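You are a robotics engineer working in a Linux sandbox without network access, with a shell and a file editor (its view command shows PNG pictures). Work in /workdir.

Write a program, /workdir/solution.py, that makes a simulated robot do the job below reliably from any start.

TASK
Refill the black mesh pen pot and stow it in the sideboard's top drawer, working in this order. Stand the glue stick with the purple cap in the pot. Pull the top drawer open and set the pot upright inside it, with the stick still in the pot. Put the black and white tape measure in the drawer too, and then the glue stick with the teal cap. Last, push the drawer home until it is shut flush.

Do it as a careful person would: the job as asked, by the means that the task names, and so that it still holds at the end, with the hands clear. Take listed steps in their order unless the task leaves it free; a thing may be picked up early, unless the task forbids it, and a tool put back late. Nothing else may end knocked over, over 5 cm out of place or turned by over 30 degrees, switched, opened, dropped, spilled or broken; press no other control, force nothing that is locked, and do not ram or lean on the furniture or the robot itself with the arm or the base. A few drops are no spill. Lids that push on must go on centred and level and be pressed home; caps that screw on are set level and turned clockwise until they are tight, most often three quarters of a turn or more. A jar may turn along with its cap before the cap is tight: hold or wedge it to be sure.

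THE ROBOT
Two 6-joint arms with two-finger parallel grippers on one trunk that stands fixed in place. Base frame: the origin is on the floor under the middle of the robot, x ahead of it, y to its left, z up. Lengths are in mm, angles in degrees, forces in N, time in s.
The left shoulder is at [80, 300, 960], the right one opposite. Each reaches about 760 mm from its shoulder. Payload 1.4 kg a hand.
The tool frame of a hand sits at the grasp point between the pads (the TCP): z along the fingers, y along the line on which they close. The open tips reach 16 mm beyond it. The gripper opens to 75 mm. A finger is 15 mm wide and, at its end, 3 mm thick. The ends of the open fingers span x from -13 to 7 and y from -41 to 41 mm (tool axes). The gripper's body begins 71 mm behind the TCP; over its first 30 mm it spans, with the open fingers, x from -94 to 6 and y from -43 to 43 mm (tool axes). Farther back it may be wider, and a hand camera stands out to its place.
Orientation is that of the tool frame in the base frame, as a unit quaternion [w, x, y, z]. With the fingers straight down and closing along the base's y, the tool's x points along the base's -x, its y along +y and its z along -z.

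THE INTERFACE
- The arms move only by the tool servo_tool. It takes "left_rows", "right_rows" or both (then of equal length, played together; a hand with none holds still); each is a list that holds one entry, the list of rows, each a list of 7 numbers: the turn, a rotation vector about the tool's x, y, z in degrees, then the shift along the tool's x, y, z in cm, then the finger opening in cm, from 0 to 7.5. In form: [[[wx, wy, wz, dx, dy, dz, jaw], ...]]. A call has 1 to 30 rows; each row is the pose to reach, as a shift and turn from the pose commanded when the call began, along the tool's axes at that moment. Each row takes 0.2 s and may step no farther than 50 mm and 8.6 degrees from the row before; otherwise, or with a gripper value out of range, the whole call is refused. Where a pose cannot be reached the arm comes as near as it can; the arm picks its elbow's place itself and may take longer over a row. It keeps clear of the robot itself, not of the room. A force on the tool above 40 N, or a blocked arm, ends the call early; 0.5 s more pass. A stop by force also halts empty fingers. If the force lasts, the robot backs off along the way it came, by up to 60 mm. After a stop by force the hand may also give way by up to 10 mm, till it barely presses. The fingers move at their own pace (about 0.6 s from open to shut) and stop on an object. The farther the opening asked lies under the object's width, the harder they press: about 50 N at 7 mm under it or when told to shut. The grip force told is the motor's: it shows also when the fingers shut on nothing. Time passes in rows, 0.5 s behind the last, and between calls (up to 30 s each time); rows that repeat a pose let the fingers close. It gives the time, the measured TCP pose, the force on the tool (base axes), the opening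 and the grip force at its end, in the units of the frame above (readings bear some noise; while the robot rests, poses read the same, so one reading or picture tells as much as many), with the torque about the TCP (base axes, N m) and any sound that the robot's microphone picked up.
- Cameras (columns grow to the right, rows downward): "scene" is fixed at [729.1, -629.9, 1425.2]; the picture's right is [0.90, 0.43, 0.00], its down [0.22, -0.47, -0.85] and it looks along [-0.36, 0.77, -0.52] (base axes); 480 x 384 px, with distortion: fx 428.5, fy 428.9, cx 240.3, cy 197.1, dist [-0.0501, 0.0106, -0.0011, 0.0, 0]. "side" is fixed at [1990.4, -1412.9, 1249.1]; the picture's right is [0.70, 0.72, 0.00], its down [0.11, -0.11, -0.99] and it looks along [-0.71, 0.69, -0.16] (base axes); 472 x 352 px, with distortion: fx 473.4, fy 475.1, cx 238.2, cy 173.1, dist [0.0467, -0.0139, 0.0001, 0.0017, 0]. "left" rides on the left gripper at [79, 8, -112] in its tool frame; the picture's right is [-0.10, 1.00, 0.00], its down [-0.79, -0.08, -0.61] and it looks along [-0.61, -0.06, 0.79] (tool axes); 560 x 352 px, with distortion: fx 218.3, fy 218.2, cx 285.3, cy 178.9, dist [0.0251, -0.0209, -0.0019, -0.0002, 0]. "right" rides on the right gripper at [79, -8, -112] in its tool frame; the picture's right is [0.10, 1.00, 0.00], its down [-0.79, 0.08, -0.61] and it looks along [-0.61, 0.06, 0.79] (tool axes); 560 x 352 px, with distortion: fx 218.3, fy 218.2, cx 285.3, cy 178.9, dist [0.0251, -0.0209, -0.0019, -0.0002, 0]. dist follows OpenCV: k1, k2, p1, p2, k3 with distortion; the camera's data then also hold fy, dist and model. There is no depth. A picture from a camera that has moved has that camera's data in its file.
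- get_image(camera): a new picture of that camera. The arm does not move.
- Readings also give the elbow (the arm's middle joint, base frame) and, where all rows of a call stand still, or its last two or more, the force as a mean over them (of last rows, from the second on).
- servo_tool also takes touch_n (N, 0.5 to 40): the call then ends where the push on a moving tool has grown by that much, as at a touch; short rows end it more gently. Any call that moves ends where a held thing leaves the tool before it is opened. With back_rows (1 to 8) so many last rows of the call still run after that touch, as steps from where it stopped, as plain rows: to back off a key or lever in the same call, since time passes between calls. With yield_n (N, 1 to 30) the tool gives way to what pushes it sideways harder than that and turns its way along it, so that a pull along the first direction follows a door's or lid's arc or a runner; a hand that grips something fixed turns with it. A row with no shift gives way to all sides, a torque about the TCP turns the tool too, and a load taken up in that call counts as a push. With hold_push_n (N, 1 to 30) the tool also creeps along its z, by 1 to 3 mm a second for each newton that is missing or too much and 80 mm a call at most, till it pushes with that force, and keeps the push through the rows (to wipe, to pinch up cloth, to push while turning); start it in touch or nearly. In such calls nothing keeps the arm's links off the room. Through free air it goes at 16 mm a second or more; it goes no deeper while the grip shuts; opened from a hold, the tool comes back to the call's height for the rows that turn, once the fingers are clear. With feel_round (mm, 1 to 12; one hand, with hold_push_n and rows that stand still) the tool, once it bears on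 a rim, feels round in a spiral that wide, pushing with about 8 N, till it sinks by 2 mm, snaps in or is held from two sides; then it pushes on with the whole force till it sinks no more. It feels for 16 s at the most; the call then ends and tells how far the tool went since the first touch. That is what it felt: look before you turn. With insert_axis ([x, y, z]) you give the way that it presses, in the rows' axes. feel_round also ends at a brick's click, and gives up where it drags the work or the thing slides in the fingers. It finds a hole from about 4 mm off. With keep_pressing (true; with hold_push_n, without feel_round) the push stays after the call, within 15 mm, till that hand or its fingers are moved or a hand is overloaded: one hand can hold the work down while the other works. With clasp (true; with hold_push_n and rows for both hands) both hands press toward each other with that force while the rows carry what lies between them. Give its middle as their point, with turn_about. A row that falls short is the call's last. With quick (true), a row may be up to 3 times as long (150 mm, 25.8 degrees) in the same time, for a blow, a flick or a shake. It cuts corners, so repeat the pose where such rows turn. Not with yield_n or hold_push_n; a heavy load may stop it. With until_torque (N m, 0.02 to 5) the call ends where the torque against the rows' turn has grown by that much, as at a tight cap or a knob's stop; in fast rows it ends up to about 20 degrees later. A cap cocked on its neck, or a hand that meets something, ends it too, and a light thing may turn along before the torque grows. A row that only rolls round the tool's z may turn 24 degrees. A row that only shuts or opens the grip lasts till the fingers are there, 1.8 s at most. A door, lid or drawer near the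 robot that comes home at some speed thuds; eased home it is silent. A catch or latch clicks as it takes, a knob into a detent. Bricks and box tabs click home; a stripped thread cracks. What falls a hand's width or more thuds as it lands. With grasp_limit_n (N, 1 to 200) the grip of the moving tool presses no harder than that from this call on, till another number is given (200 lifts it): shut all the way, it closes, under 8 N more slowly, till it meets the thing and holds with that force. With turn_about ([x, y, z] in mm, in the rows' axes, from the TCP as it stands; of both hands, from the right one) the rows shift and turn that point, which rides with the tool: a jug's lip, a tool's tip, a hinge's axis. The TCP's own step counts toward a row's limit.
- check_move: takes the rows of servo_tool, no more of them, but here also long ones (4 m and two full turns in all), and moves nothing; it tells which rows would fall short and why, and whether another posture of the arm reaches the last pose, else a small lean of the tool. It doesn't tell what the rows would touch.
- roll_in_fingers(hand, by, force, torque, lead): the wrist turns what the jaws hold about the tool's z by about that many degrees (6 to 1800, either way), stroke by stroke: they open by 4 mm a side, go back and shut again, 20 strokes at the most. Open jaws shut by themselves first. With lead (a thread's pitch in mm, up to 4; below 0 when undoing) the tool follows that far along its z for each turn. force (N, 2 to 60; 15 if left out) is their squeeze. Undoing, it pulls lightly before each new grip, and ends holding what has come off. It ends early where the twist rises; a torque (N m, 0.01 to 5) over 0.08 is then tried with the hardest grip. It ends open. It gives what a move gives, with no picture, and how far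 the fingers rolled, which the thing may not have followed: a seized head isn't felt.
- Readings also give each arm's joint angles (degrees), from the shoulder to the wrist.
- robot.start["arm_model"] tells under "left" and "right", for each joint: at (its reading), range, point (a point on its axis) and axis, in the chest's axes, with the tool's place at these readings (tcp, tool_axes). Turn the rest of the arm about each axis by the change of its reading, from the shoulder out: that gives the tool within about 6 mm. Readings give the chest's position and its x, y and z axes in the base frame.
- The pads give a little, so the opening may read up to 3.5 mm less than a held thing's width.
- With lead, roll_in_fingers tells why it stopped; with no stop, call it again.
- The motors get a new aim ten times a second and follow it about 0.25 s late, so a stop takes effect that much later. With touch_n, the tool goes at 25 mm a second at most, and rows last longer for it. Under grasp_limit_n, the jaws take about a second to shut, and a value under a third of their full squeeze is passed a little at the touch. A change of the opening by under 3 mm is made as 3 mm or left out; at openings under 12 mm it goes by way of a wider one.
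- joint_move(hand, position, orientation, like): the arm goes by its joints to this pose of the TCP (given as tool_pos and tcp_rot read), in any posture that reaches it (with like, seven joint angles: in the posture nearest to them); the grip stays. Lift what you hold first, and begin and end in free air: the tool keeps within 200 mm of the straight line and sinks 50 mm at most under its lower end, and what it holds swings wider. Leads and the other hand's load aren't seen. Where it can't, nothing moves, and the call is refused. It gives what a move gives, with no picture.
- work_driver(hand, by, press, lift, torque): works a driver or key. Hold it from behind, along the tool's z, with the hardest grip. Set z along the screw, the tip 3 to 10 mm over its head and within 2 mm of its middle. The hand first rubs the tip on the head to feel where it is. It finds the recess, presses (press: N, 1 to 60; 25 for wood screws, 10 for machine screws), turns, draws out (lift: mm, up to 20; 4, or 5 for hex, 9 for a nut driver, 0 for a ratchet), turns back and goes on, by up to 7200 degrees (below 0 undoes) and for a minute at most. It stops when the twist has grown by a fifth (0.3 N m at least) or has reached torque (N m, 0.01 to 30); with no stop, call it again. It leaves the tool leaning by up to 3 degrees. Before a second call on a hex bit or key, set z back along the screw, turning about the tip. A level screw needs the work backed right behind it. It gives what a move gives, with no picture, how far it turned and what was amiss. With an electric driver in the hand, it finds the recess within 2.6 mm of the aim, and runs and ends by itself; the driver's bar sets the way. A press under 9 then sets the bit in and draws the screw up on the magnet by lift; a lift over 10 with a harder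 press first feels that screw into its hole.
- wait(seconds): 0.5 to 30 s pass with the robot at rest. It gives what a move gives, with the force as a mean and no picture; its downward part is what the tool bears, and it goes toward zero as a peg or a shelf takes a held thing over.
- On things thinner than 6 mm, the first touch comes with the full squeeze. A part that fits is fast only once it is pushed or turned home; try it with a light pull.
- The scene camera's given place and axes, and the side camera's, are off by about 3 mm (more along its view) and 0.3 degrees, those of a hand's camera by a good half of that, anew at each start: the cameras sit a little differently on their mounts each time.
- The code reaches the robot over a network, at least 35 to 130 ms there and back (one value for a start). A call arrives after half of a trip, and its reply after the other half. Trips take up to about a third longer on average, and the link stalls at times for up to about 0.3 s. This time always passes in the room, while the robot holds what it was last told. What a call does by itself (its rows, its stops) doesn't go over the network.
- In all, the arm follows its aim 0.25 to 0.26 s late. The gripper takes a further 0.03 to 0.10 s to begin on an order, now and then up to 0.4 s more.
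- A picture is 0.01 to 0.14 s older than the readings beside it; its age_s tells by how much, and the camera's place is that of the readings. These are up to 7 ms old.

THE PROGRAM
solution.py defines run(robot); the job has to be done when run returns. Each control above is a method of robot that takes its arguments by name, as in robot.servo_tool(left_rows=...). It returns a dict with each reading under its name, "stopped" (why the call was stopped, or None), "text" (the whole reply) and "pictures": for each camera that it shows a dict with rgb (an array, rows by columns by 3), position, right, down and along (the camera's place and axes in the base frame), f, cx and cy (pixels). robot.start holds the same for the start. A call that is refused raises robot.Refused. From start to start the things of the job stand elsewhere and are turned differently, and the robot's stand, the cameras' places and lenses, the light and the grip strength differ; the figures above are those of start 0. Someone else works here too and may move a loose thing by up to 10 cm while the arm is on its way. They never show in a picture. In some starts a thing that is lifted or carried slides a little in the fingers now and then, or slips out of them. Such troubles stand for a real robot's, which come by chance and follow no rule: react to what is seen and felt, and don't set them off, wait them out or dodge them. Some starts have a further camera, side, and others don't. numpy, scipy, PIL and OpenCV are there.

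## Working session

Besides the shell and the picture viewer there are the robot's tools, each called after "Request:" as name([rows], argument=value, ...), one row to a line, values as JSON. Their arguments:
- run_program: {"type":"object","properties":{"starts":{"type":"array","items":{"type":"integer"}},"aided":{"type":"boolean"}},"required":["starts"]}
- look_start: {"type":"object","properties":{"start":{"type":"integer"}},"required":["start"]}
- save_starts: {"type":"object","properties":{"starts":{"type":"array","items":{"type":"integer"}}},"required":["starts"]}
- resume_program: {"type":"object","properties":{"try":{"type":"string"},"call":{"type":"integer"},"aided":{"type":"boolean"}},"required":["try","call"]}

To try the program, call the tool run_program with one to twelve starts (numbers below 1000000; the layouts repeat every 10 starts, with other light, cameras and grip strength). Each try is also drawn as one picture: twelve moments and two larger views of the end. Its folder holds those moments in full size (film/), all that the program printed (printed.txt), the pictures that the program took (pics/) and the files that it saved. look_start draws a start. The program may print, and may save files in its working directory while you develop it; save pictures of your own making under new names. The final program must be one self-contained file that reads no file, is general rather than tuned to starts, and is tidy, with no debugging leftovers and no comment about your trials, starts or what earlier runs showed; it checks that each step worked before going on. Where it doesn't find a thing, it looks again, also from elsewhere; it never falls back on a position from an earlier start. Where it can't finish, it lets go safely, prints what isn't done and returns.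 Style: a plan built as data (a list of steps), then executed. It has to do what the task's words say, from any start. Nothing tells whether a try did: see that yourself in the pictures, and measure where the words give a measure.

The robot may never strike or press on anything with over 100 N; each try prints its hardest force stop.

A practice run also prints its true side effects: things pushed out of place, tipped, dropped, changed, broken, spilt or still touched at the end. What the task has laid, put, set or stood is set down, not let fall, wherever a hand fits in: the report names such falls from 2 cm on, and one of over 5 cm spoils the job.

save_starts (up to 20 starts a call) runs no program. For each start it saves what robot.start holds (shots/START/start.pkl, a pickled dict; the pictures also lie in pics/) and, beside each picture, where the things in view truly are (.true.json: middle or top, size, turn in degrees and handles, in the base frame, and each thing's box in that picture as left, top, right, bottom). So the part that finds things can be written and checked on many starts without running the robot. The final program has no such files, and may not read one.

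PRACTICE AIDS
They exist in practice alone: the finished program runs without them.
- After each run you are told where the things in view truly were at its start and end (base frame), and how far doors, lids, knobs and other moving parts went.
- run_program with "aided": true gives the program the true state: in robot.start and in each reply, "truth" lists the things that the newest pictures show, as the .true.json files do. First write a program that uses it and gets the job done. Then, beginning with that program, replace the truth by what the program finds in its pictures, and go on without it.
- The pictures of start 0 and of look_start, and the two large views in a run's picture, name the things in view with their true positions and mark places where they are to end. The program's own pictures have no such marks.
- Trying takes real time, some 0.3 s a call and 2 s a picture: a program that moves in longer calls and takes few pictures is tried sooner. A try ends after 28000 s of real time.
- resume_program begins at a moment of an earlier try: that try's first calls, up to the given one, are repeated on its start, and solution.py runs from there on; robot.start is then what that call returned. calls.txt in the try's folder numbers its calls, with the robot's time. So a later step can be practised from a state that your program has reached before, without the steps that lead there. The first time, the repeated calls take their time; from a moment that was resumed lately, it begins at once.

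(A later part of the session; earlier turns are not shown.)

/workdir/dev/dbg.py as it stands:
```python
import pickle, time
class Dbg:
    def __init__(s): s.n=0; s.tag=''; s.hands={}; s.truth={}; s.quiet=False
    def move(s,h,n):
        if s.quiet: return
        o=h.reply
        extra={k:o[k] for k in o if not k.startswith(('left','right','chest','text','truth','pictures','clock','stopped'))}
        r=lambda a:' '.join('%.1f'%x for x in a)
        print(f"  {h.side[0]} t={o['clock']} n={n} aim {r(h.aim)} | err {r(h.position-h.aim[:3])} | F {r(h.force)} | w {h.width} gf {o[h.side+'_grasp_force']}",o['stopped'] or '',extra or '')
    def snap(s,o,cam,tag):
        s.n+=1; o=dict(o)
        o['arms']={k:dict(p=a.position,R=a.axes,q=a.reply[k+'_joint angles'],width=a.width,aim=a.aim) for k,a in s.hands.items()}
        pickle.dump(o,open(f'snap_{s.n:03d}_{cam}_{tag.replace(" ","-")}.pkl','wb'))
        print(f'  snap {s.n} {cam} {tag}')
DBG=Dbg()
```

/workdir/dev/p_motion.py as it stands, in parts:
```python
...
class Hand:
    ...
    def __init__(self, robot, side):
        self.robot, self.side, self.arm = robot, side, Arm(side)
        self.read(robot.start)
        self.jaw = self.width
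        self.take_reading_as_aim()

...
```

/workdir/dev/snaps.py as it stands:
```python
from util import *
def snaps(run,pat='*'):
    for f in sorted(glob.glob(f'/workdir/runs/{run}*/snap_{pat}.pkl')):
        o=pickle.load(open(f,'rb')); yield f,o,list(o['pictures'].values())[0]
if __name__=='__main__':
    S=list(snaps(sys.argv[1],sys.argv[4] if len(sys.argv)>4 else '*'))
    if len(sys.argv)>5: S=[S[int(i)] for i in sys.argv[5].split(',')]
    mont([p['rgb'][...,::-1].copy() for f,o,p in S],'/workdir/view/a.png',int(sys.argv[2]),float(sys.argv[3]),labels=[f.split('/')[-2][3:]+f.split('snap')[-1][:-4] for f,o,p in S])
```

Request:
run_program(starts=[2], aided=true)

```text
start 2: the program crashed; ended at 0 s after 1 calls; force stops 0; side effects: none; picture: runs/004_start2/film.png
truly, at the start (base frame, mm): glue stick middle [554.0, 366.0, 848.0], turned 100.0 degrees; pen pot middle [485.0, 286.0, 849.0], turned -142.0 degrees; top craft sideboard drawer middle [604.0, 250.0, 630.0], slid to 0.0 (shut 0.0, open 308.0); tape measure middle [362.0, 511.0, 833.0], turned 62.0 degrees; glue stick middle [342.0, 582.0, 848.0], turned -118.0 degrees; sponge middle [375.0, 403.0, 816.0]; spray bottle trigger middle [533.0, 613.0, 1025.0], turned to -0.0 degrees (shut 0.0, open 20.0); spray bottle middle [559.0, 587.0, 935.0], turned -45.0 degrees; tip of the white bud sprig middle [383.0, -719.0, 726.0], turned to -0.0 degrees (shut 0.0, open 30.0)
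truly, at the end (base frame, mm): glue stick middle [554.0, 366.0, 848.0], turned 100.0 degrees; pen pot middle [485.0, 286.0, 849.0], turned -142.0 degrees; top craft sideboard drawer middle [604.0, 250.0, 630.0], slid to 0.0 (shut 0.0, open 308.0); tape measure middle [362.0, 511.0, 833.0], turned 62.0 degrees; glue stick middle [342.0, 582.0, 848.0], turned -118.0 degrees; sponge middle [375.0, 403.0, 816.0]; spray bottle trigger middle [533.0, 613.0, 1025.0], turned to -0.0 degrees (shut 0.0, open 20.0); spray bottle middle [559.0, 587.0, 935.0], turned -45.0 degrees; tip of the white bud sprig middle [383.0, -719.0, 726.0], turned to -0.0 degrees (shut 0.0, open 30.0)
truly, parts that move: top craft sideboard drawer slides from 0 (shut) to 308 (open) mm: 0 at the start, 0 to 0 on the way, 0 at the end; spray bottle trigger turns from 0 (shut) to 20 (open) degrees: -0 at the start, -0 to -0 on the way, -0 at the end; tip of the white bud sprig turns from 0 (shut) to 30 (open) degrees: -0 at the start, -0 to -0 on the way, -0 at the end
Traceback (most recent call last):
  File "solution.py", line 346, in run
    L.move(pose([*L.aim[:2],1000],L.aim[3],10))
    ~~~~~~^^^^^^^^^^^^^^^^^^^^^^^^^^^^^^^^^^^^^
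  File "solution.py", line 239, in move
    return self.play(np.vstack([poses, poses[-1]]))
           ~~~~~~~~~^^^^^^^^^^^^^^^^^^^^^^^^^^^^^^^
  File "solution.py", line 219, in play
    reply = self.robot.servo_tool(**{self.side + "_rows": [rows]})
Refused: 7.51 is not a number from 0 to 7.5
```

```bash
cd /workdir; sed -i 's/self.jaw = self.width$/self.jaw = min(self.width, 75.0)/' dev/p_motion.py; cat dev/dbg.py dev/p_motion.py dev/e3.py > solution.py
```

```text
(no output)
```

Request:
run_program(starts=[2], aided=true)

```text
start 2: the program ran to its end; ended at 249 s after 215 calls; force stops 2, the hardest at 40 N; side effects: none; picture: runs/005_start2/film.png
truly, at the start (base frame, mm): glue stick middle [554.0, 366.0, 848.0], turned 100.0 degrees; pen pot middle [485.0, 286.0, 849.0], turned -142.0 degrees; top craft sideboard drawer middle [604.0, 250.0, 630.0], slid to 0.0 (shut 0.0, open 308.0); tape measure middle [362.0, 511.0, 833.0], turned 62.0 degrees; glue stick middle [342.0, 582.0, 848.0], turned -118.0 degrees; sponge middle [375.0, 403.0, 816.0]; spray bottle trigger middle [533.0, 613.0, 1025.0], turned to -0.0 degrees (shut 0.0, open 20.0); spray bottle middle [559.0, 587.0, 935.0], turned -45.0 degrees; tip of the white bud sprig middle [383.0, -719.0, 726.0], turned to -0.0 degrees (shut 0.0, open 30.0)
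truly, at the end (base frame, mm): glue stick middle [669.0, 175.0, 628.0], turned 60.0 degrees; pen pot middle [662.0, 186.0, 624.0], turned -171.0 degrees; top craft sideboard drawer middle [604.0, 250.0, 630.0], slid to 0.0 (shut 0.0, open 308.0); tape measure middle [582.0, 243.0, 609.0], turned -27.0 degrees; glue stick middle [481.0, 323.0, 624.0], turned 161.0 degrees; sponge middle [375.0, 403.0, 816.0]; spray bottle trigger middle [533.0, 613.0, 1025.0], turned to -0.0 degrees (shut 0.0, open 20.0); silicone glue mat middle [658.0, 177.0, 801.0], turned -135.0 degrees; glue gun trigger middle [652.0, 184.0, 818.0], slid to -0.0 (shut 0.0, open 10.0); cordless glue gun middle [662.0, 172.0, 818.0], turned -45.0 degrees; hot glue stick middle [635.0, 256.0, 818.0], slid to 0.0 (shut 0.0, open 29.0); spray bottle middle [559.0, 587.0, 935.0], turned -45.0 degrees; glue gun switch middle [659.0, 230.0, 838.0], slid to 0.0 (shut 0.0, open 10.0)
truly, parts that move: top craft sideboard drawer slides from 0 (shut) to 308 (open) mm: 0 at the start, 0 to 215 on the way, 0 at the end; spray bottle trigger turns from 0 (shut) to 20 (open) degrees: -0 at the start, -0 to -0 on the way, -0 at the end; tip of the white bud sprig turns from 0 (shut) to 30 (open) degrees: -0 at the start, -0 to -0 on the way, -0 at the end; hot glue stick slides from 0 (shut) to 29 (open) mm: 0 at the start, 0 to 0 on the way, 0 at the end; glue gun switch slides from 0 (shut) to 10 (open) mm: 0 at the start, 0 to 0 on the way, 0 at the end; glue gun trigger slides from 0 (shut) to 10 (open) mm: -0 at the start, -0 to -0 on the way, -0 at the end; middle craft sideboard drawer slides from 0 (shut) to 308 (open) mm: 0 at the start, 0 to 0 on the way, 0 at the end
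2712e-01 -6.22253967e+00  6.66000000e+02]
  r t=235.5 n=5 aim 497.5 143.5 659.4 45.0 58.0 | err -4.3 -3.7 6.4 | F -10.2 -9.1 10.3 | w 34.3 gf 50.8  
  snap 74 right push
MOVED pot [657.0, 181.0, 624.0] {'name': 'pen pot', 'centre': [661.0, 185.0, 624.0], 'size': [80.0, 80.0, 98.0], 'yaw': -171.0, 'tilt': 0, 'foot_top_z': [575.0, 673.0]}
MOVED tape [577.0, 238.0, 609.0] {'name': 'tape measure', 'centre': [581.0, 242.0, 609.0], 'size': [72.0, 32.0, 67.0], 'yaw': -27.0, 'tilt': 1, 'foot_top_z': [575.0, 643.0]}
MOVED teal stick [476.0, 318.0, 624.0] {'name': 'glue stick', 'centre': [480.0, 322.0, 624.0], 'size': [25.0, 24.0, 97.0], 'yaw': 161.0, 'tilt': 0, 'foot_top_z': [575.0, 672.0]}
1.5 [-4.24264069e-01 -7.07106781e-01  6.65800000e+02]
  r t=237.1 n=5 aim 501.1 147.1 659.4 45.0 58.0 | err -6.3 -6.1 6.1 | F -14.4 -14.2 13.8 | w 34.3 gf 51.1  {'heard': 'click'}
  snap 75 right push
-0.0 [-1.41421356e-01  1.27279221e+00  6.65500000e+02]
  r t=238.7 n=5 aim 504.6 150.6 659.4 45.0 58.0 | err -9.8 -9.2 5.8 | F -16.0 -16.4 17.3 | w 34.3 gf 50.8  
  snap 76 right push
-0.0 [-4.24264069e-01  1.55563492e+00  6.65200000e+02]
  r t=240.0 n=5 aim 508.1 154.1 659.4 45.0 58.0 | err -14.3 -12.1 7.1 | F 3.3 2.3 -1.2 | w 34.3 gf 50.8 stopped in row 4 (right hand): the force on the tool passed its limit at 40 N (the readings are from after the stop); the commanded pose is now the measured one {'stops so far': '1, the hardest at 40 N'}
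  snap 77 right push
0.0 [ -1.55563492   1.27279221 666.5       ]
  r t=241.8 n=9 aim 511.7 157.7 659.4 45.0 58.0 | err -17.5 -15.8 7.0 | F 3.1 4.6 -1.4 | w 34.3 gf 51.1 stopped in row 7 (right hand): the force on the tool passed its limit at 40 N (the readings are from after the stop); the commanded pose is now the measured one {'stops so far': '2, the hardest at 40 N'}
  snap 78 right push
0.0 [ -1.20208153   1.48492424 666.4       ]
  r t=242.8 n=2 aim 494.2 141.9 666.4 45.5 50.5 | err 0.4 -0.5 -0.2 | F 0.2 1.8 -0.3 | w 34.3 gf 50.7  {'stops so far': '2, the hardest at 40 N'}
  r t=244.4 n=4 aim 494.2 141.9 666.4 45.5 50.5 | err 0.7 0.0 0.2 | F 1.3 1.5 0.0 | w 60.2 gf 0.2  {'stops so far': '2, the hardest at 40 N'}
  r t=246.7 n=9 aim 444.5 90.5 668.0 45.0 58.0 | err -2.4 -1.4 -10.2 | F 1.8 2.5 -3.0 | w 60.2 gf 0.0  {'stops so far': '2, the hardest at 40 N'}
  snap 79 right knob
  r t=248.9 n=8 aim 338.4 -15.6 760.0 45.0 45.0 | err -0.4 -0.0 -6.8 | F 2.5 1.5 -3.3 | w 60.2 gf 0.0  {'stops so far': '2, the hardest at 40 N'}
  snap 80 scene end
```

```bash
cd /workdir; grep -v -e '^MOVED' -e '  snap' runs/005_start2/printed.txt | cut -c1-170 | head -150
```

```text
  l t=1.9 n=7 aim 185.5 621.3 1000.0 0.3 10.0 | err -0.4 -0.6 -5.4 | F 0.7 -1.2 -1.5 | w 75.1 gf 0.1  
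  l t=4.3 n=9 aim 230.0 450.0 1080.0 35.0 25.0 | err 2.4 1.9 1.1 | F 0.9 2.1 1.8 | w 75.1 gf 0.0  
  l t=6.5 n=8 aim 290.0 330.0 1080.0 5.0 25.0 | err -3.1 -0.3 -1.7 | F -1.9 1.5 -0.7 | w 75.1 gf 0.1  
  r t=9.3 n=11 aim 300.0 -250.0 900.0 45.0 25.0 | err 1.6 -1.4 0.0 | F 2.4 -0.3 0.6 | w 75.1 gf 0.1  
  r t=12.0 n=10 aim 250.0 -380.0 950.0 0.0 20.0 | err 0.6 2.4 -0.4 | F -1.5 0.9 -2.1 | w 75.1 gf 0.1  
plan purple stick [554. 366. 888.   8.  20.] side 0 spare 11 gap 31 drop [485. 286. 892.  -2.  20.] spare 20 gap 76
travel via [] spare 15 gap 35
  l t=14.8 n=11 aim 530.2 362.8 943.0 7.6 20.0 | err -3.8 -0.5 3.6 | F -5.9 0.3 -1.2 | w 50.0 gf 0.1  
  l t=16.6 n=6 aim 554.0 366.0 923.0 7.6 20.0 | err -2.7 -0.1 3.0 | F -6.1 0.1 -1.2 | w 50.0 gf 0.1  
  l t=17.5 n=2 aim 556.7 366.1 920.0 7.6 20.0 | err -3.9 0.4 2.5 | F -5.5 -0.5 -2.0 | w 50.0 gf 0.0  
  l t=19.5 n=7 aim 554.0 366.0 888.0 7.6 20.0 | err 2.1 0.5 10.1 | F 0.3 0.8 1.9 | w 50.0 gf 0.0  
  l t=20.5 n=2 aim 551.9 365.5 877.9 7.6 20.0 | err 0.8 0.4 6.9 | F -2.5 -0.6 2.1 | w 50.0 gf 0.0  
  l t=21.4 n=2 aim 553.2 365.6 881.1 7.6 20.0 | err -0.8 0.6 3.7 | F -4.1 -0.8 -0.2 | w 50.0 gf 0.0  
   TRUE purple stick [554.0, 366.0, 848.0] tilt 0 [800.0, 897.0] rel [  1.6  -0.2 -36.8]
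  l t=23.2 n=4 aim 553.2 365.6 881.1 7.6 20.0 | err -0.6 0.8 3.4 | F -1.5 -1.0 0.8 | w 23.5 gf 50.7  
   TRUE purple stick [554.0, 369.0, 849.0] tilt 1 [800.0, 898.0] rel [  1.4   2.6 -35.5]
  l t=25.2 n=7 aim 554.0 366.0 913.0 7.6 20.0 | err -1.7 0.3 -3.0 | F -4.2 -0.6 -2.2 | w 23.5 gf 51.2  
   TRUE purple stick [552.0, 369.0, 873.0] tilt 1 [824.0, 922.0] rel [ -0.3   2.7 -37. ]
  l t=27.6 n=9 aim 524.3 362.0 1008.0 7.6 20.0 | err 0.0 0.4 -10.1 | F 1.4 0.1 -2.9 | w 23.5 gf 51.3  
   TRUE purple stick [523.0, 364.0, 960.0] tilt 2 [910.0, 1009.0] rel [ -1.3   1.6 -37.9]
travel via [array([ 524.,  362., 1020.,    8.,   20.]), array([ 425.,  288., 1020.,   -2.,   20.])] spare 7 gap 27
  l t=30.0 n=9 aim 425.0 288.0 1012.0 -1.9 20.0 | err -6.8 0.5 -13.3 | F -1.8 0.8 -4.9 | w 23.5 gf 51.3  
   TRUE purple stick [418.0, 287.0, 961.0] tilt 3 [911.0, 1010.0] rel [ -0.2  -1.5 -37.7]
  l t=32.4 n=9 aim 485.0 286.0 1007.0 -1.9 20.0 | err -1.7 -0.1 0.6 | F -5.0 1.3 -3.6 | w 23.5 gf 51.3  
   TRUE purple stick [485.0, 284.0, 971.0] tilt 1 [922.0, 1020.0] rel [  1.7  -1.9 -36.6]
  l t=35.2 n=11 aim 485.0 286.0 908.5 -1.9 20.0 | err -0.4 -0.3 4.9 | F 1.2 0.1 1.1 | w 23.5 gf 51.3  
  l t=36.1 n=2 aim 485.4 286.3 903.6 -1.9 20.0 | err -0.7 -0.5 4.6 | F 0.6 0.6 1.2 | w 23.5 gf 51.1  
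   TRUE purple stick [487.0, 284.0, 872.0] tilt 1 [824.0, 921.0] rel [  2.3  -1.8 -36.2]
  l t=37.1 n=2 aim 485.4 286.3 899.6 -1.9 20.0 | err -0.2 -0.6 5.1 | F -0.8 0.6 1.3 | w 23.5 gf 51.2  
  l t=38.1 n=2 aim 485.4 286.3 895.6 -1.9 20.0 | err 0.2 -0.1 5.6 | F -0.6 -0.5 2.1 | w 23.5 gf 51.0  
  l t=39.0 n=2 aim 485.4 286.3 891.6 -1.9 20.0 | err 0.1 -0.7 5.3 | F -0.7 0.7 1.4 | w 23.5 gf 51.3  
  l t=40.0 n=2 aim 485.4 286.3 887.6 -1.9 20.0 | err -0.8 -1.0 5.2 | F -3.0 -0.5 1.6 | w 23.5 gf 50.8  
  l t=40.9 n=2 aim 485.4 286.3 883.6 -1.9 20.0 | err 0.6 -0.6 5.7 | F 3.4 0.0 0.9 | w 23.5 gf 51.0  
  l t=41.9 n=2 aim 485.4 286.3 879.6 -1.9 20.0 | err 2.3 -0.4 8.3 | F 1.4 -0.9 2.9 | w 23.5 gf 51.5  
  l t=42.8 n=2 aim 485.4 286.3 875.6 -1.9 20.0 | err 2.4 -0.7 12.1 | F 3.3 -0.1 6.4 | w 23.5 gf 51.0  
  l t=43.8 n=2 aim 485.4 286.3 871.6 -1.9 20.0 | err 5.9 -0.4 15.8 | F 2.4 0.1 6.7 | w 23.5 gf 50.7  
   TRUE purple stick [494.0, 284.0, 853.0] tilt 1 [804.0, 901.0] rel [  2.7  -1.9 -34.4]
  l t=44.7 n=2 aim 485.4 286.3 875.6 -1.9 20.0 | err 6.1 -0.7 11.9 | F 1.2 -0.2 4.4 | w 23.5 gf 50.8  
  l t=46.1 n=4 aim 485.4 286.3 875.6 -1.9 20.0 | err 3.9 -0.2 10.1 | F -0.4 -0.6 2.6 | w 31.6 gf 0.0  
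   TRUE purple stick [495.0, 283.0, 852.0] tilt 0 [804.0, 901.0] rel [  5.7  -3.1 -33.7]
  l t=48.5 n=9 aim 485.4 286.3 935.6 -1.9 20.0 | err -1.2 -0.2 -9.1 | F -0.4 -0.2 -2.3 | w 31.6 gf 0.1  
   TRUE purple stick [495.0, 283.0, 852.0] tilt 0 [804.0, 901.0] rel [ 10.8  -3.1 -74.5]
travel via [] spare 11 gap 27
  l t=51.5 n=12 aim 250.0 400.0 1080.0 25.0 25.0 | err 0.9 -0.2 -2.9 | F 0.1 -1.5 -2.3 | w 31.6 gf 0.1  
travel via [array([ 250., -380.,  950.,    0.,   20.]), array([338., -16., 940.,  45.,  45.])] spare 33 gap 62
  r t=56.0 n=19 aim 338.4 -15.6 760.0 45.0 45.0 | err 1.3 0.6 3.3 | F -0.1 -0.4 2.5 | w 59.9 gf 0.2  
  r t=58.8 n=11 aim 444.5 90.5 668.0 45.0 58.0 | err -0.0 0.2 4.7 | F -2.5 -2.5 2.4 | w 59.9 gf 0.0  
  r t=59.7 n=2 aim 444.5 90.3 663.3 45.0 58.0 | err -0.5 -0.0 3.8 | F -2.1 -1.8 3.1 | w 59.9 gf 0.1  
  r t=62.3 n=10 aim 492.6 138.6 664.0 45.0 58.0 | err 0.6 2.3 7.0 | F -6.5 -6.4 6.4 | w 59.9 gf 0.0  
  r t=63.2 n=2 aim 492.0 136.3 657.0 45.0 58.0 | err -0.4 0.8 4.2 | F -3.2 -2.7 2.9 | w 59.9 gf 0.1  
  r t=64.2 n=2 aim 493.0 137.8 659.8 45.0 58.0 | err -0.4 0.5 3.3 | F -3.4 -3.2 3.0 | w 59.9 gf 0.0  
  r t=65.8 n=4 aim 493.0 137.8 659.8 45.0 58.0 | err -0.4 0.6 3.3 | F -2.3 -1.8 1.5 | w 34.3 gf 51.1  
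pull 285
  r t=67.8 n=7 aim 472.8 118.8 659.8 45.0 58.0 | err 6.9 8.4 3.5 | F 9.6 8.7 -3.6 | w 34.3 gf 50.4  
  r t=71.3 n=19 aim 292.5 -61.5 659.8 45.0 52.0 | err 42.4 47.1 1.0 | F 6.6 6.1 -7.8 | w 34.3 gf 50.8  
{'name': 'top craft sideboard drawer', 'centre': [452.0, 98.0, 630.0], 'handles': [[342.0, -12.0, 660.0]], 'moves': 'slides', 'axis': [-0.71, -0.71, 0.0], 'now': 214.9, '
  r t=72.3 n=2 aim 334.9 -14.4 660.8 45.7 54.9 | err 0.0 0.0 0.0 | F 6.2 6.1 -7.5 | w 34.3 gf 51.0  
  r t=74.3 n=4 aim 334.9 -14.4 660.8 45.7 54.9 | err 1.6 0.9 0.1 | F 0.4 0.6 -0.8 | w 60.2 gf 0.1  
  r t=75.0 n=16 aim 280.0 -330.0 900.0 10.0 25.0 | err 47.0 304.3 -234.6 | F -0.2 -0.4 -4.1 | w 60.2 gf 0.0  
travel via [] spare 12 gap 98
  l t=78.4 n=14 aim 342.0 200.2 930.0 -40.0 10.0 | err -3.3 2.1 -0.4 | F -3.9 2.9 -1.6 | w 31.6 gf 0.0  
[('top craft sideboard drawer', array([ -0., 156., 630.])), ('thread spool', array([ 30., 241., 597.])), ('thread spool', array([ 84., 240., 597.])), ('thread spool', arr
plan pot [484. 247. 892.  -2.  20.] side -1 spare 22 gap 76 drop [486.  18. 668. -29.  20.] spare 21 gap 25
travel via [] spare 33 gap 27
  l t=83.6 n=10 aim 459.7 247.8 947.0 -1.9 20.0 | err -4.1 -0.2 0.3 | F -6.2 1.3 -2.1 | w 23.5 gf 0.0  
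  l t=85.4 n=6 aim 483.7 247.0 927.0 -1.9 20.0 | err -3.4 -1.0 1.6 | F -3.6 0.9 -0.4 | w 23.5 gf 0.1  
  l t=86.4 n=2 aim 487.1 248.0 925.4 -1.9 20.0 | err -4.3 -1.4 0.6 | F -5.5 0.4 -1.0 | w 23.5 gf 0.1  
  l t=88.4 n=7 aim 483.7 247.0 892.0 -1.9 20.0 | err 0.9 -1.0 4.4 | F -1.9 0.4 1.8 | w 23.5 gf 0.0  
  l t=89.3 n=2 aim 482.8 248.0 887.6 -1.9 20.0 | err 1.3 -2.0 5.9 | F -0.2 -0.8 1.2 | w 23.5 gf 0.1  
   TRUE pot [485.0, 286.0, 849.0] tilt 0 [800.0, 898.0] rel [  0.9  40.  -44.5]
  l t=90.9 n=4 aim 482.8 248.0 887.6 -1.9 20.0 | err 1.7 -1.4 5.2 | F -1.0 -0.8 1.1 | w 4.3 gf 51.1  
   TRUE pot [487.0, 279.0, 849.0] tilt 0 [800.0, 898.0] rel [  2.5  32.4 -43.8]
  l t=92.7 n=6 aim 483.7 247.0 917.0 -1.9 20.0 | err -5.4 0.2 -9.4 | F -2.6 0.2 -4.1 | w 4.3 gf 50.6  
   TRUE pot [479.0, 280.0, 862.0] tilt 2 [811.0, 914.0] rel [  0.7  32.8 -45.6]
  l t=95.1 n=9 aim 453.7 248.0 1012.0 -1.9 20.0 | err -2.6 2.0 -12.2 | F 0.5 0.7 -3.1 | w 4.3 gf 51.3  
   TRUE pot [452.0, 284.0, 954.0] tilt 3 [903.0, 1006.0] rel [  0.9  34.  -45.8]
travel via [] spare 21 gap 51
  l t=98.8 n=14 aim 485.7 17.6 928.8 -29.2 20.0 | err -2.0 3.9 -2.2 | F -6.4 4.5 -3.1 | w 4.3 gf 51.3  
   TRUE pot [496.0, 42.0, 878.0] tilt 2 [828.0, 929.0] rel [ 12.3  20.5 -48.6]
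  l t=103.6 n=21 aim 485.7 17.6 688.8 -29.2 20.0 | err -4.8 3.8 0.0 | F -2.2 1.5 -0.5 | w 4.3 gf 51.1  
  l t=104.6 n=2 aim 490.4 13.9 688.8 -29.2 20.0 | err -4.2 3.7 -2.4 | F -8.7 5.9 1.5 | w 4.3 gf 50.8  
   TRUE pot [500.0, 39.0, 641.0] tilt 2 [590.0, 691.0] rel [ 13.8  21.4 -45.4]
  l t=105.6 n=2 aim 490.4 13.9 684.8 -29.2 20.0 | err -5.1 4.1 -1.2 | F -4.3 3.1 1.9 | w 4.3 gf 50.9  
  l t=106.5 n=2 aim 490.4 13.9 680.8 -29.2 20.0 | err -5.6 3.8 -2.1 | F -4.0 4.3 0.5 | w 4.3 gf 50.7  
  l t=107.5 n=2 aim 490.4 13.9 676.8 -29.2 20.0 | err -4.8 3.3 -0.9 | F -3.0 2.6 0.3 | w 4.3 gf 51.1  
  l t=108.4 n=2 aim 490.4 13.9 672.8 -29.2 20.0 | err -4.3 3.0 -0.2 | F -3.5 1.7 0.9 | w 4.3 gf 51.2  
  l t=109.4 n=2 aim 490.4 13.9 668.8 -29.2 20.0 | err -2.5 2.0 2.8 | F -5.4 2.6 1.9 | w 4.3 gf 50.9  
  l t=110.3 n=2 aim 490.4 13.9 664.8 -29.2 20.0 | err -0.0 -0.1 6.3 | F -5.7 3.3 2.6 | w 4.3 gf 51.3  
  l t=111.2 n=2 aim 490.4 13.9 660.8 -29.2 20.0 | err 2.3 -0.9 9.3 | F -3.9 2.4 3.8 | w 4.3 gf 51.2  
  l t=112.2 n=2 aim 490.4 13.9 656.8 -29.2 20.0 | err 4.5 -1.4 12.5 | F -4.0 2.7 5.3 | w 4.3 gf 50.9  
   TRUE pot [510.0, 34.0, 624.0] tilt 0 [575.0, 673.0] rel [ 15.1  21.5 -45.3]
  l t=113.2 n=2 aim 490.4 13.9 660.8 -29.2 20.0 | err 4.4 -1.6 8.6 | F -3.2 1.8 3.9 | w 4.3 gf 51.0  
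  l t=114.7 n=4 aim 490.4 13.9 660.8 -29.2 20.0 | err 4.8 -1.9 8.7 | F -1.7 1.2 2.3 | w 16.2 gf 0.1  
   TRUE pot [510.0, 34.0, 624.0] tilt 0 [575.0, 673.0] rel [ 14.8  22.  -45.5]
  l t=117.1 n=9 aim 490.4 13.9 720.8 -29.2 20.0 | err -2.5 2.6 -9.1 | F 2.3 -0.5 -1.9 | w 16.2 gf 0.1  
   TRUE pot [510.0, 34.0, 624.0] tilt 0 [575.0, 673.0] rel [ 22.1  17.5 -87.7]
  l t=119.5 n=9 aim 485.7 17.6 928.8 -29.2 20.0 | err -0.2 3.5 -15.2 | F 0.3 -0.1 -3.3 | w 16.2 gf 0.1  
plan tape [362. 511. 850.  62.  40.] side 0 spare 42 gap 24 drop [438.  98. 626. -28.  40.] spare 47 gap 18
travel via [] spare 29 gap 25
  l t=124.6 n=18 aim 339.5 468.6 905.0 62.0 40.0 | err 1.4 -0.7 2.1 | F 0.7 -0.9 1.3 | w 61.8 gf 0.1  
  l t=126.8 n=8 aim 362.0 511.0 885.0 62.0 40.0 | err -4.0 -2.5 -2.6 | F -2.2 -2.9 0.1 | w 61.8 gf 0.2  
  l t=127.8 n=2 aim 366.0 513.5 887.6 62.0 40.0 | err -1.7 -0.6 0.2 | F -3.2 -2.0 -0.3 | w 61.8 gf 0.1  
  l t=128.7 n=2 aim 363.7 511.6 884.8 62.0 40.0 | err 0.3 1.5 2.6 | F 2.2 0.3 1.9 | w 61.8 gf 0.1  
  l t=130.7 n=7 aim 362.0 511.0 850.0 62.0 40.0 | err 0.5 0.5 3.0 | F -0.4 -0.5 0.8 | w 61.8 gf 0.1  
  l t=131.7 n=2 aim 361.5 510.5 847.0 62.0 40.0 | err 0.8 1.0 3.8 | F -0.3 0.8 2.3 | w 61.8 gf 0.2  
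   TRUE tape [362.0, 511.0, 833.0] tilt 1 [800.0, 867.0] rel [ -0.3  -0.5 -17.8]
  l t=133.3 n=4 aim 361.5 510.5 847.0 62.0 40.0 | err 1.5 1.4 3.7 | F -0.6 0.5 2.2 | w 32.4 gf 51.4  
   TRUE tape [355.0, 515.0, 834.0] tilt 1 [800.0, 868.0] rel [ -8.    3.1 -16.7]
  l t=135.1 n=6 aim 362.0 511.0 875.0 62.0 40.0 | err -13.5 -7.4 -16.9 | F -0.7 -0.4 -5.3 | w 31.9 gf 50.9  
   TRUE tape [340.0, 505.0, 838.0] tilt 4 [802.0, 874.0] rel [ -8.5   1.4 -20.1]
  l t=137.5 n=9 aim 337.4 493.8 970.0 62.0 40.0 | err -9.4 -4.4 -16.6 | F -0.3 0.6 -5.5 | w 31.9 gf 51.1  
   TRUE tape [320.0, 491.0, 933.0] tilt 4 [897.0, 969.0] rel [ -8.    1.6 -20.4]
travel via [] spare 43 gap 58
  l t=142.4 n=21 aim 437.5 97.6 886.7 -28.2 40.0 | err -14.5 10.4 -13.7 | F -3.6 2.4 -2.6 | w 31.9 gf 51.3  
   TRUE tape [410.0, 104.0, 854.0] tilt 3 [818.0, 890.0] rel [-13.  -4. -19.]
  l t=147.2 n=21 aim 437.5 97.6 646.7 -28.2 40.0 | err -12.6 7.4 -7.7 | F -2.1 0.0 0.7 | w 31.9 gf 50.6  
   TRUE tape [412.0, 102.0, 623.0] tilt 3 [587.0, 658.0] rel [-12.9  -3.  -16. ]
  l t=148.2 n=2 aim 437.5 97.6 642.7 -28.2 40.0 | err -11.3 6.7 -6.8 | F -1.4 0.4 1.0 | w 31.9 gf 51.1  
  l t=149.1 n=2 aim 437.5 97.6 638.7 -28.2 40.0 | err -11.7 6.8 -8.0 | F -2.2 0.3 1.5 | w 31.9 gf 50.4  
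  l t=150.0 n=2 aim 437.5 97.6 634.7 -28.2 40.0 | err -12.4 7.3 -7.5 | F -1.8 1.1 0.9 | w 31.9 gf 50.6  
  l t=151.0 n=2 aim 437.5 97.6 630.7 -28.2 40.0 | err -9.6 5.2 -4.6 | F -1.3 0.5 2.6 | w 31.9 gf 51.6  
  l t=151.9 n=2 aim 437.5 97.6 626.7 -28.2 40.0 | err -4.5 2.6 -1.5 | F -0.9 0.8 2.9 | w 31.9 gf 50.7  
  l t=152.9 n=2 aim 437.5 97.6 622.7 -28.2 40.0 | err -2.1 0.7 1.9 | F -2.1 1.3 3.1 | w 31.9 gf 50.9  
  l t=153.8 n=2 aim 437.5 97.6 618.7 -28.2 40.0 | err 0.4 -0.5 5.3 | F -2.5 0.7 6.3 | w 31.6 gf 50.7  
  l t=154.8 n=2 aim 437.5 97.6 614.7 -28.2 40.0 | err 4.4 -2.1 9.0 | F -2.9 1.1 9.0 | w 31.6 gf 51.3  
   TRUE tape [430.0, 91.0, 609.0] tilt 0 [575.0, 643.0] rel [-11.9  -4.5 -14.7]
  l t=155.8 n=2 aim 437.5 97.6 618.7 -28.2 40.0 | err 4.5 -2.0 5.1 | F -1.7 0.4 4.8 | w 31.6 gf 50.8  
  l t=157.3 n=4 aim 437.5 97.6 618.7 -28.2 40.0 | err 4.1 -2.1 4.8 | F -1.0 -0.5 3.0 | w 45.6 gf 0.0  
   TRUE tape [430.0, 91.0, 609.0] tilt 1 [575.0, 643.0] rel [-11.6  -4.5 -14.5]
  l t=159.7 n=9 aim 437.5 97.6 678.7 -28.2 40.0 | err 1.6 -0.1 -5.2 | F 1.6 -1.7 -4.2 | w 45.6 gf 0.0  
   TRUE tape [430.0, 91.0, 609.0] tilt 1 [575.0, 643.0] rel [ -9.1  -6.5 -64.5]
  l t=162.1 n=9 aim 437.5 97.6 886.7 -28.2 40.0 | err -1.2 2.8 -7.6 | F -0.2 0.9 -2.8 | w 45.6 gf 0.1  
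plan teal stick [342. 582. 888.  45.  10.] side 0 spare 11 gap 71 drop [342. 172. 664. -39.  10.] spare 33 gap 30
travel via [] spare 24 gap 28
  l t=167.2 n=17 aim 333.5 573.5 943.0 45.0 10.0 | err -0.7 -1.5 0.2 | F -2.5 -3.7 -3.0 | w 49.7 gf 0.0  
  l t=168.8 n=5 aim 342.0 582.0 923.0 45.0 10.0 | err -1.7 -1.0 2.9 | F -1.1 -2.0 0.1 | w 49.7 gf 0.0  
  l t=169.7 n=2 aim 343.7 583.0 920.1 45.0 10.0 | err -2.7 -1.6 1.5 | F -3.8 -3.0 -0.4 | w 49.7 gf 0.1  
  l t=171.7 n=7 aim 342.0 582.0 888.0 45.0 10.0 | err 16.8 11.6 16.4 | F 3.3 2.8 6.9 | w 49.7 gf 0.1  
   TRUE teal stick [350.0, 588.0, 850.0] tilt 12 [799.0, 901.0] rel [ -8.8  -5.6 -54.4]
  l t=173.3 n=5 aim 342.0 582.0 948.0 45.0 10.0 | err -0.1 -2.6 -6.4 | F -2.5 -3.8 -3.7 | w 49.7 gf 0.0  
plan teal stick [350. 588. 887.  45.  15.] side 0 spare 17 gap 71 drop [342. 172. 664. -39.  15.] spare 39 gap 28
travel via [] spare 31 gap 34
  l t=175.5 n=2 aim 337.2 575.3 942.0 44.8 15.0 | err 0.9 -1.3 -3.2 | F 6.0 6.2 2.1 | w 49.7 gf 0.1  
plan teal stick [341. 582. 888.  45.  10.] side 0 spare 11 gap 71 drop [342. 172. 664. -39.  10.] spare 33 gap 30
travel via [] spare 24 gap 33
  l t=177.6 n=2 aim 332.5 573.5 943.0 45.1 10.0 | err 1.1 -2.6 1.0 | F -3.2 -3.8 -1.3 | w 49.7 gf 0.0  
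  l t=179.2 n=5 aim 341.0 582.0 923.0 45.1 10.0 | err -0.8 -3.5 2.5 | F -2.6 -2.5 -0.2 | w 49.7 gf 0.1  
  l t=180.1 n=2 aim 341.8 585.5 920.5 45.1 10.0 | err -0.9 -5.2 0.9 | F -3.1 -3.6 -1.1 | w 49.7 gf 0.1  
  l t=182.1 n=7 aim 341.0 582.0 888.0 45.1 10.0 | err 1.6 0.5 5.1 | F 0.3 -0.6 1.1 | w 49.7 gf 0.1  
  l t=183.0 n=2 aim 339.4 581.5 882.9 45.1 10.0 | err 2.6 0.5 4.8 | F 0.5 0.4 1.3 | w 49.7 gf 0.1  
```

View /workdir/runs/005_start2/film.png

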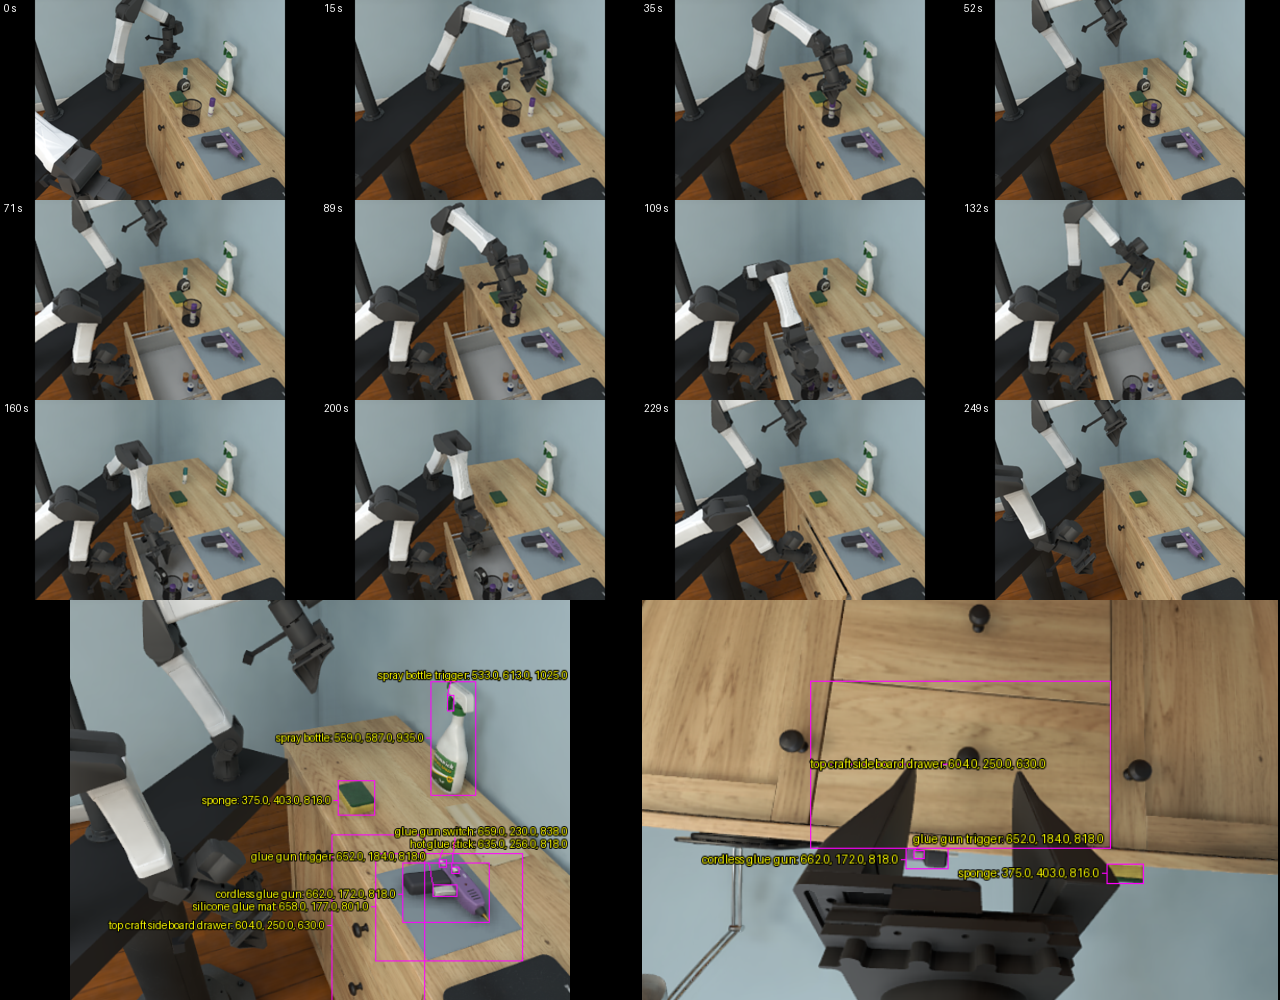

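```bash
cd /workdir; grep -v -e '^MOVED' -e '  snap' runs/005_start2/printed.txt | cut -c1-170 | sed -n '151,205p' | grep -v 'n=2 aim 34'; ls runs/005_start2 | grep snap | sed 's/snap_//; s/.pkl//' | tr '\n' ' '; cd dev; python3 snaps.py 005 4 0.85 '*' 0,1,5,6,7,8,11,12,13,14,17,18,26,27,28,29,30,33,40,41,42,43,53,55
```

```text
   TRUE teal stick [340.0, 583.0, 849.0] tilt 1 [800.0, 898.0] rel [ -2.    1.  -38.7]
  l t=184.6 n=4 aim 339.4 581.5 882.9 45.1 10.0 | err 2.8 0.6 3.6 | F -0.5 -0.9 0.8 | w 21.6 gf 51.3  
   TRUE teal stick [331.0, 588.0, 849.0] tilt 4 [800.0, 899.0] rel [-11.2   5.9 -37.5]
  l t=186.7 n=7 aim 341.0 582.0 913.0 45.1 10.0 | err -0.7 -2.4 -8.5 | F -0.7 -0.8 -2.6 | w 21.6 gf 50.5  
   TRUE teal stick [327.0, 585.0, 867.0] tilt 4 [817.0, 916.0] rel [-13.3   5.4 -37.5]
  l t=189.1 n=9 aim 319.8 560.7 1008.0 45.1 10.0 | err 1.3 -2.0 -9.6 | F 0.2 -0.3 -1.7 | w 21.3 gf 51.0  
   TRUE teal stick [308.0, 565.0, 960.0] tilt 4 [911.0, 1010.0] rel [-13.1   6.3 -38.4]
travel via [] spare 13 gap 62
  l t=193.8 n=20 aim 342.0 171.9 922.5 -39.4 10.0 | err -1.6 2.9 -0.5 | F -2.4 2.5 -1.6 | w 21.3 gf 50.3  
   TRUE teal stick [328.0, 171.0, 883.0] tilt 2 [834.0, 932.0] rel [-12.4  -3.8 -39. ]
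  l t=198.6 n=21 aim 342.0 171.9 682.5 -39.4 10.0 | err -1.1 1.1 0.9 | F -2.1 0.5 1.8 | w 21.3 gf 50.8  
   TRUE teal stick [329.0, 171.0, 647.0] tilt 1 [598.0, 696.0] rel [-11.9  -2.  -36.4]
   TRUE teal stick [331.0, 170.0, 624.0] tilt 3 [575.0, 674.0] rel [-12.8  -0.6 -36.2]
  l t=208.7 n=4 aim 342.0 171.9 654.5 -39.4 10.0 | err 0.8 -0.4 2.9 | F -1.9 0.8 2.4 | w 35.4 gf 0.1  
   TRUE teal stick [329.0, 171.0, 624.0] tilt 0 [575.0, 672.0] rel [-13.8  -0.5 -33.4]
  l t=211.1 n=9 aim 342.0 171.9 714.5 -39.4 10.0 | err 0.3 -0.2 -4.1 | F 1.9 -0.7 -2.4 | w 35.4 gf 0.0  
   TRUE teal stick [329.0, 171.0, 624.0] tilt 0 [575.0, 672.0] rel [-13.3  -0.7 -86.4]
  l t=213.5 n=9 aim 342.0 171.9 922.5 -39.4 10.0 | err -1.9 2.5 -6.5 | F 0.1 0.9 -1.8 | w 35.4 gf 0.1  
travel via [] spare 11 gap 134
  l t=216.9 n=14 aim 250.0 400.0 1080.0 25.0 25.0 | err 0.2 -0.2 -2.0 | F -1.0 -2.3 -3.8 | w 35.4 gf 0.0  
  r t=219.5 n=10 aim 333.6 -20.4 710.0 45.0 52.0 | err 0.6 0.2 4.0 | F -1.3 -0.7 2.9 | w 60.2 gf 0.1  
  r t=221.7 n=8 aim 340.6 -13.4 664.0 45.0 52.0 | err 0.3 1.1 4.6 | F -0.1 -0.4 0.8 | w 60.2 gf 0.2  
  r t=224.2 n=4 aim 340.4 -14.4 659.4 45.0 52.0 | err -0.4 3.3 5.3 | F -1.1 -0.7 1.3 | w 34.3 gf 51.1  
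  r t=228.6 n=19 aim 472.8 118.8 659.4 45.0 58.0 | err -4.8 -4.7 6.2 | F -9.1 -10.8 11.2 | w 34.3 gf 50.8  
  r t=230.7 n=8 aim 486.9 132.9 659.4 45.0 58.0 | err -5.1 -4.3 6.3 | F -10.2 -10.9 11.0 | w 34.3 gf 51.4  
17.5 [-5.65685425e-01 -1.66877200e+01  6.65700000e+02]
  r t=232.3 n=5 aim 490.5 136.5 659.4 45.0 58.0 | err -4.5 -3.6 6.4 | F -10.0 -9.6 11.6 | w 34.3 gf 51.1  
11.4 [-6.36396103e-01 -1.06773124e+01  6.65800000e+02]
  r t=233.9 n=5 aim 494.0 140.0 659.4 45.0 58.0 | err -4.6 -4.2 6.6 | F -9.9 -10.5 9.6 | w 34.3 gf 51.2  
7.1 [-2.82842712e-01 -6.22253967e+00  6.66000000e+02]
  r t=235.5 n=5 aim 497.5 143.5 659.4 45.0 58.0 | err -4.3 -3.7 6.4 | F -10.2 -9.1 10.3 | w 34.3 gf 50.8  
1.5 [-4.24264069e-01 -7.07106781e-01  6.65800000e+02]
  r t=237.1 n=5 aim 501.1 147.1 659.4 45.0 58.0 | err -6.3 -6.1 6.1 | F -14.4 -14.2 13.8 | w 34.3 gf 51.1  {'heard': 'click'}
-0.0 [-1.41421356e-01  1.27279221e+00  6.65500000e+02]
  r t=238.7 n=5 aim 504.6 150.6 659.4 45.0 58.0 | err -9.8 -9.2 5.8 | F -16.0 -16.4 17.3 | w 34.3 gf 50.8  
-0.0 [-4.24264069e-01  1.55563492e+00  6.65200000e+02]
  r t=240.0 n=5 aim 508.1 154.1 659.4 45.0 58.0 | err -14.3 -12.1 7.1 | F 3.3 2.3 -1.2 | w 34.3 gf 50.8 stopped in row 4 (right hand): the force on the tool passed its li
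0.0 [ -1.55563492   1.27279221 666.5       ]
  r t=241.8 n=9 aim 511.7 157.7 659.4 45.0 58.0 | err -17.5 -15.8 7.0 | F 3.1 4.6 -1.4 | w 34.3 gf 51.1 stopped in row 7 (right hand): the force on the tool passed its li
0.0 [ -1.20208153   1.48492424 666.4       ]
  r t=242.8 n=2 aim 494.2 141.9 666.4 45.5 50.5 | err 0.4 -0.5 -0.2 | F 0.2 1.8 -0.3 | w 34.3 gf 50.7  {'stops so far': '2, the hardest at 40 N'}
  r t=244.4 n=4 aim 494.2 141.9 666.4 45.5 50.5 | err 0.7 0.0 0.2 | F 1.3 1.5 0.0 | w 60.2 gf 0.2  {'stops so far': '2, the hardest at 40 N'}
  r t=246.7 n=9 aim 444.5 90.5 668.0 45.0 58.0 | err -2.4 -1.4 -10.2 | F 1.8 2.5 -3.0 | w 60.2 gf 0.0  {'stops so far': '2, the hardest at 40 N'}
  r t=248.9 n=8 aim 338.4 -15.6 760.0 45.0 45.0 | err -0.4 -0.0 -6.8 | F 2.5 1.5 -3.3 | w 60.2 gf 0.0  {'stops so far': '2, the hardest at 40 N'}
001_left_survey 002_left_survey 003_right_front 004_scene_survey 005_side_survey 006_left_look-purple-stick 007_left_over-purple-stick 008_left_at-purple-stick 009_left_shut-purple-stick 010_left_lifted-purple-stick 011_left_high-purple-stick 012_left_pot-ahead 013_left_pot-under 014_left_low-purple-stick 015_left_down-purple-stick 016_left_released-purple-stick 017_left_left-purple-stick 018_left_survey 019_scene_survey 020_right_front 021_right_knob 022_right_at-knob 023_right_held-knob 024_right_pulled 025_scene_open 026_left_drawer 027_left_look-pot 028_left_over-pot 029_left_at-pot 030_left_shut-pot 031_left_lifted-pot 032_left_high-pot 033_left_drawer-pot 034_left_low-pot 035_left_down-pot 036_left_released-pot 037_left_left-pot 038_left_placed-pot 039_left_look-tape 040_left_over-tape 041_left_at-tape 042_left_shut-tape 043_left_lifted-tape 044_left_high-tape 045_left_drawer-tape 046_left_low-tape 047_left_down-tape 048_left_released-tape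 049_left_left-tape 050_left_placed-tape 051_left_look-teal-stick 052_left_over-teal-stick 053_left_at-teal-stick 054_left_look-teal-stick 055_left_look-teal-stick 056_left_over-teal-stick 057_left_at-teal-stick 058_left_shut-teal-stick 059_left_lifted-teal-stick 060_left_high-teal-stick 061_left_drawer-teal-stick 062_left_low-teal-stick 063_left_down-teal-stick 064_left_released-teal-stick 065_left_left-teal-stick 066_left_placed-teal-stick 067_left_survey 068_scene_survey 069_right_knob-open 070_right_at-knob-open 071_right_push 072_right_push 073_right_push 074_right_push 075_right_push 076_right_push 077_right_push 078_right_push 079_right_knob 080_scene_end 
```

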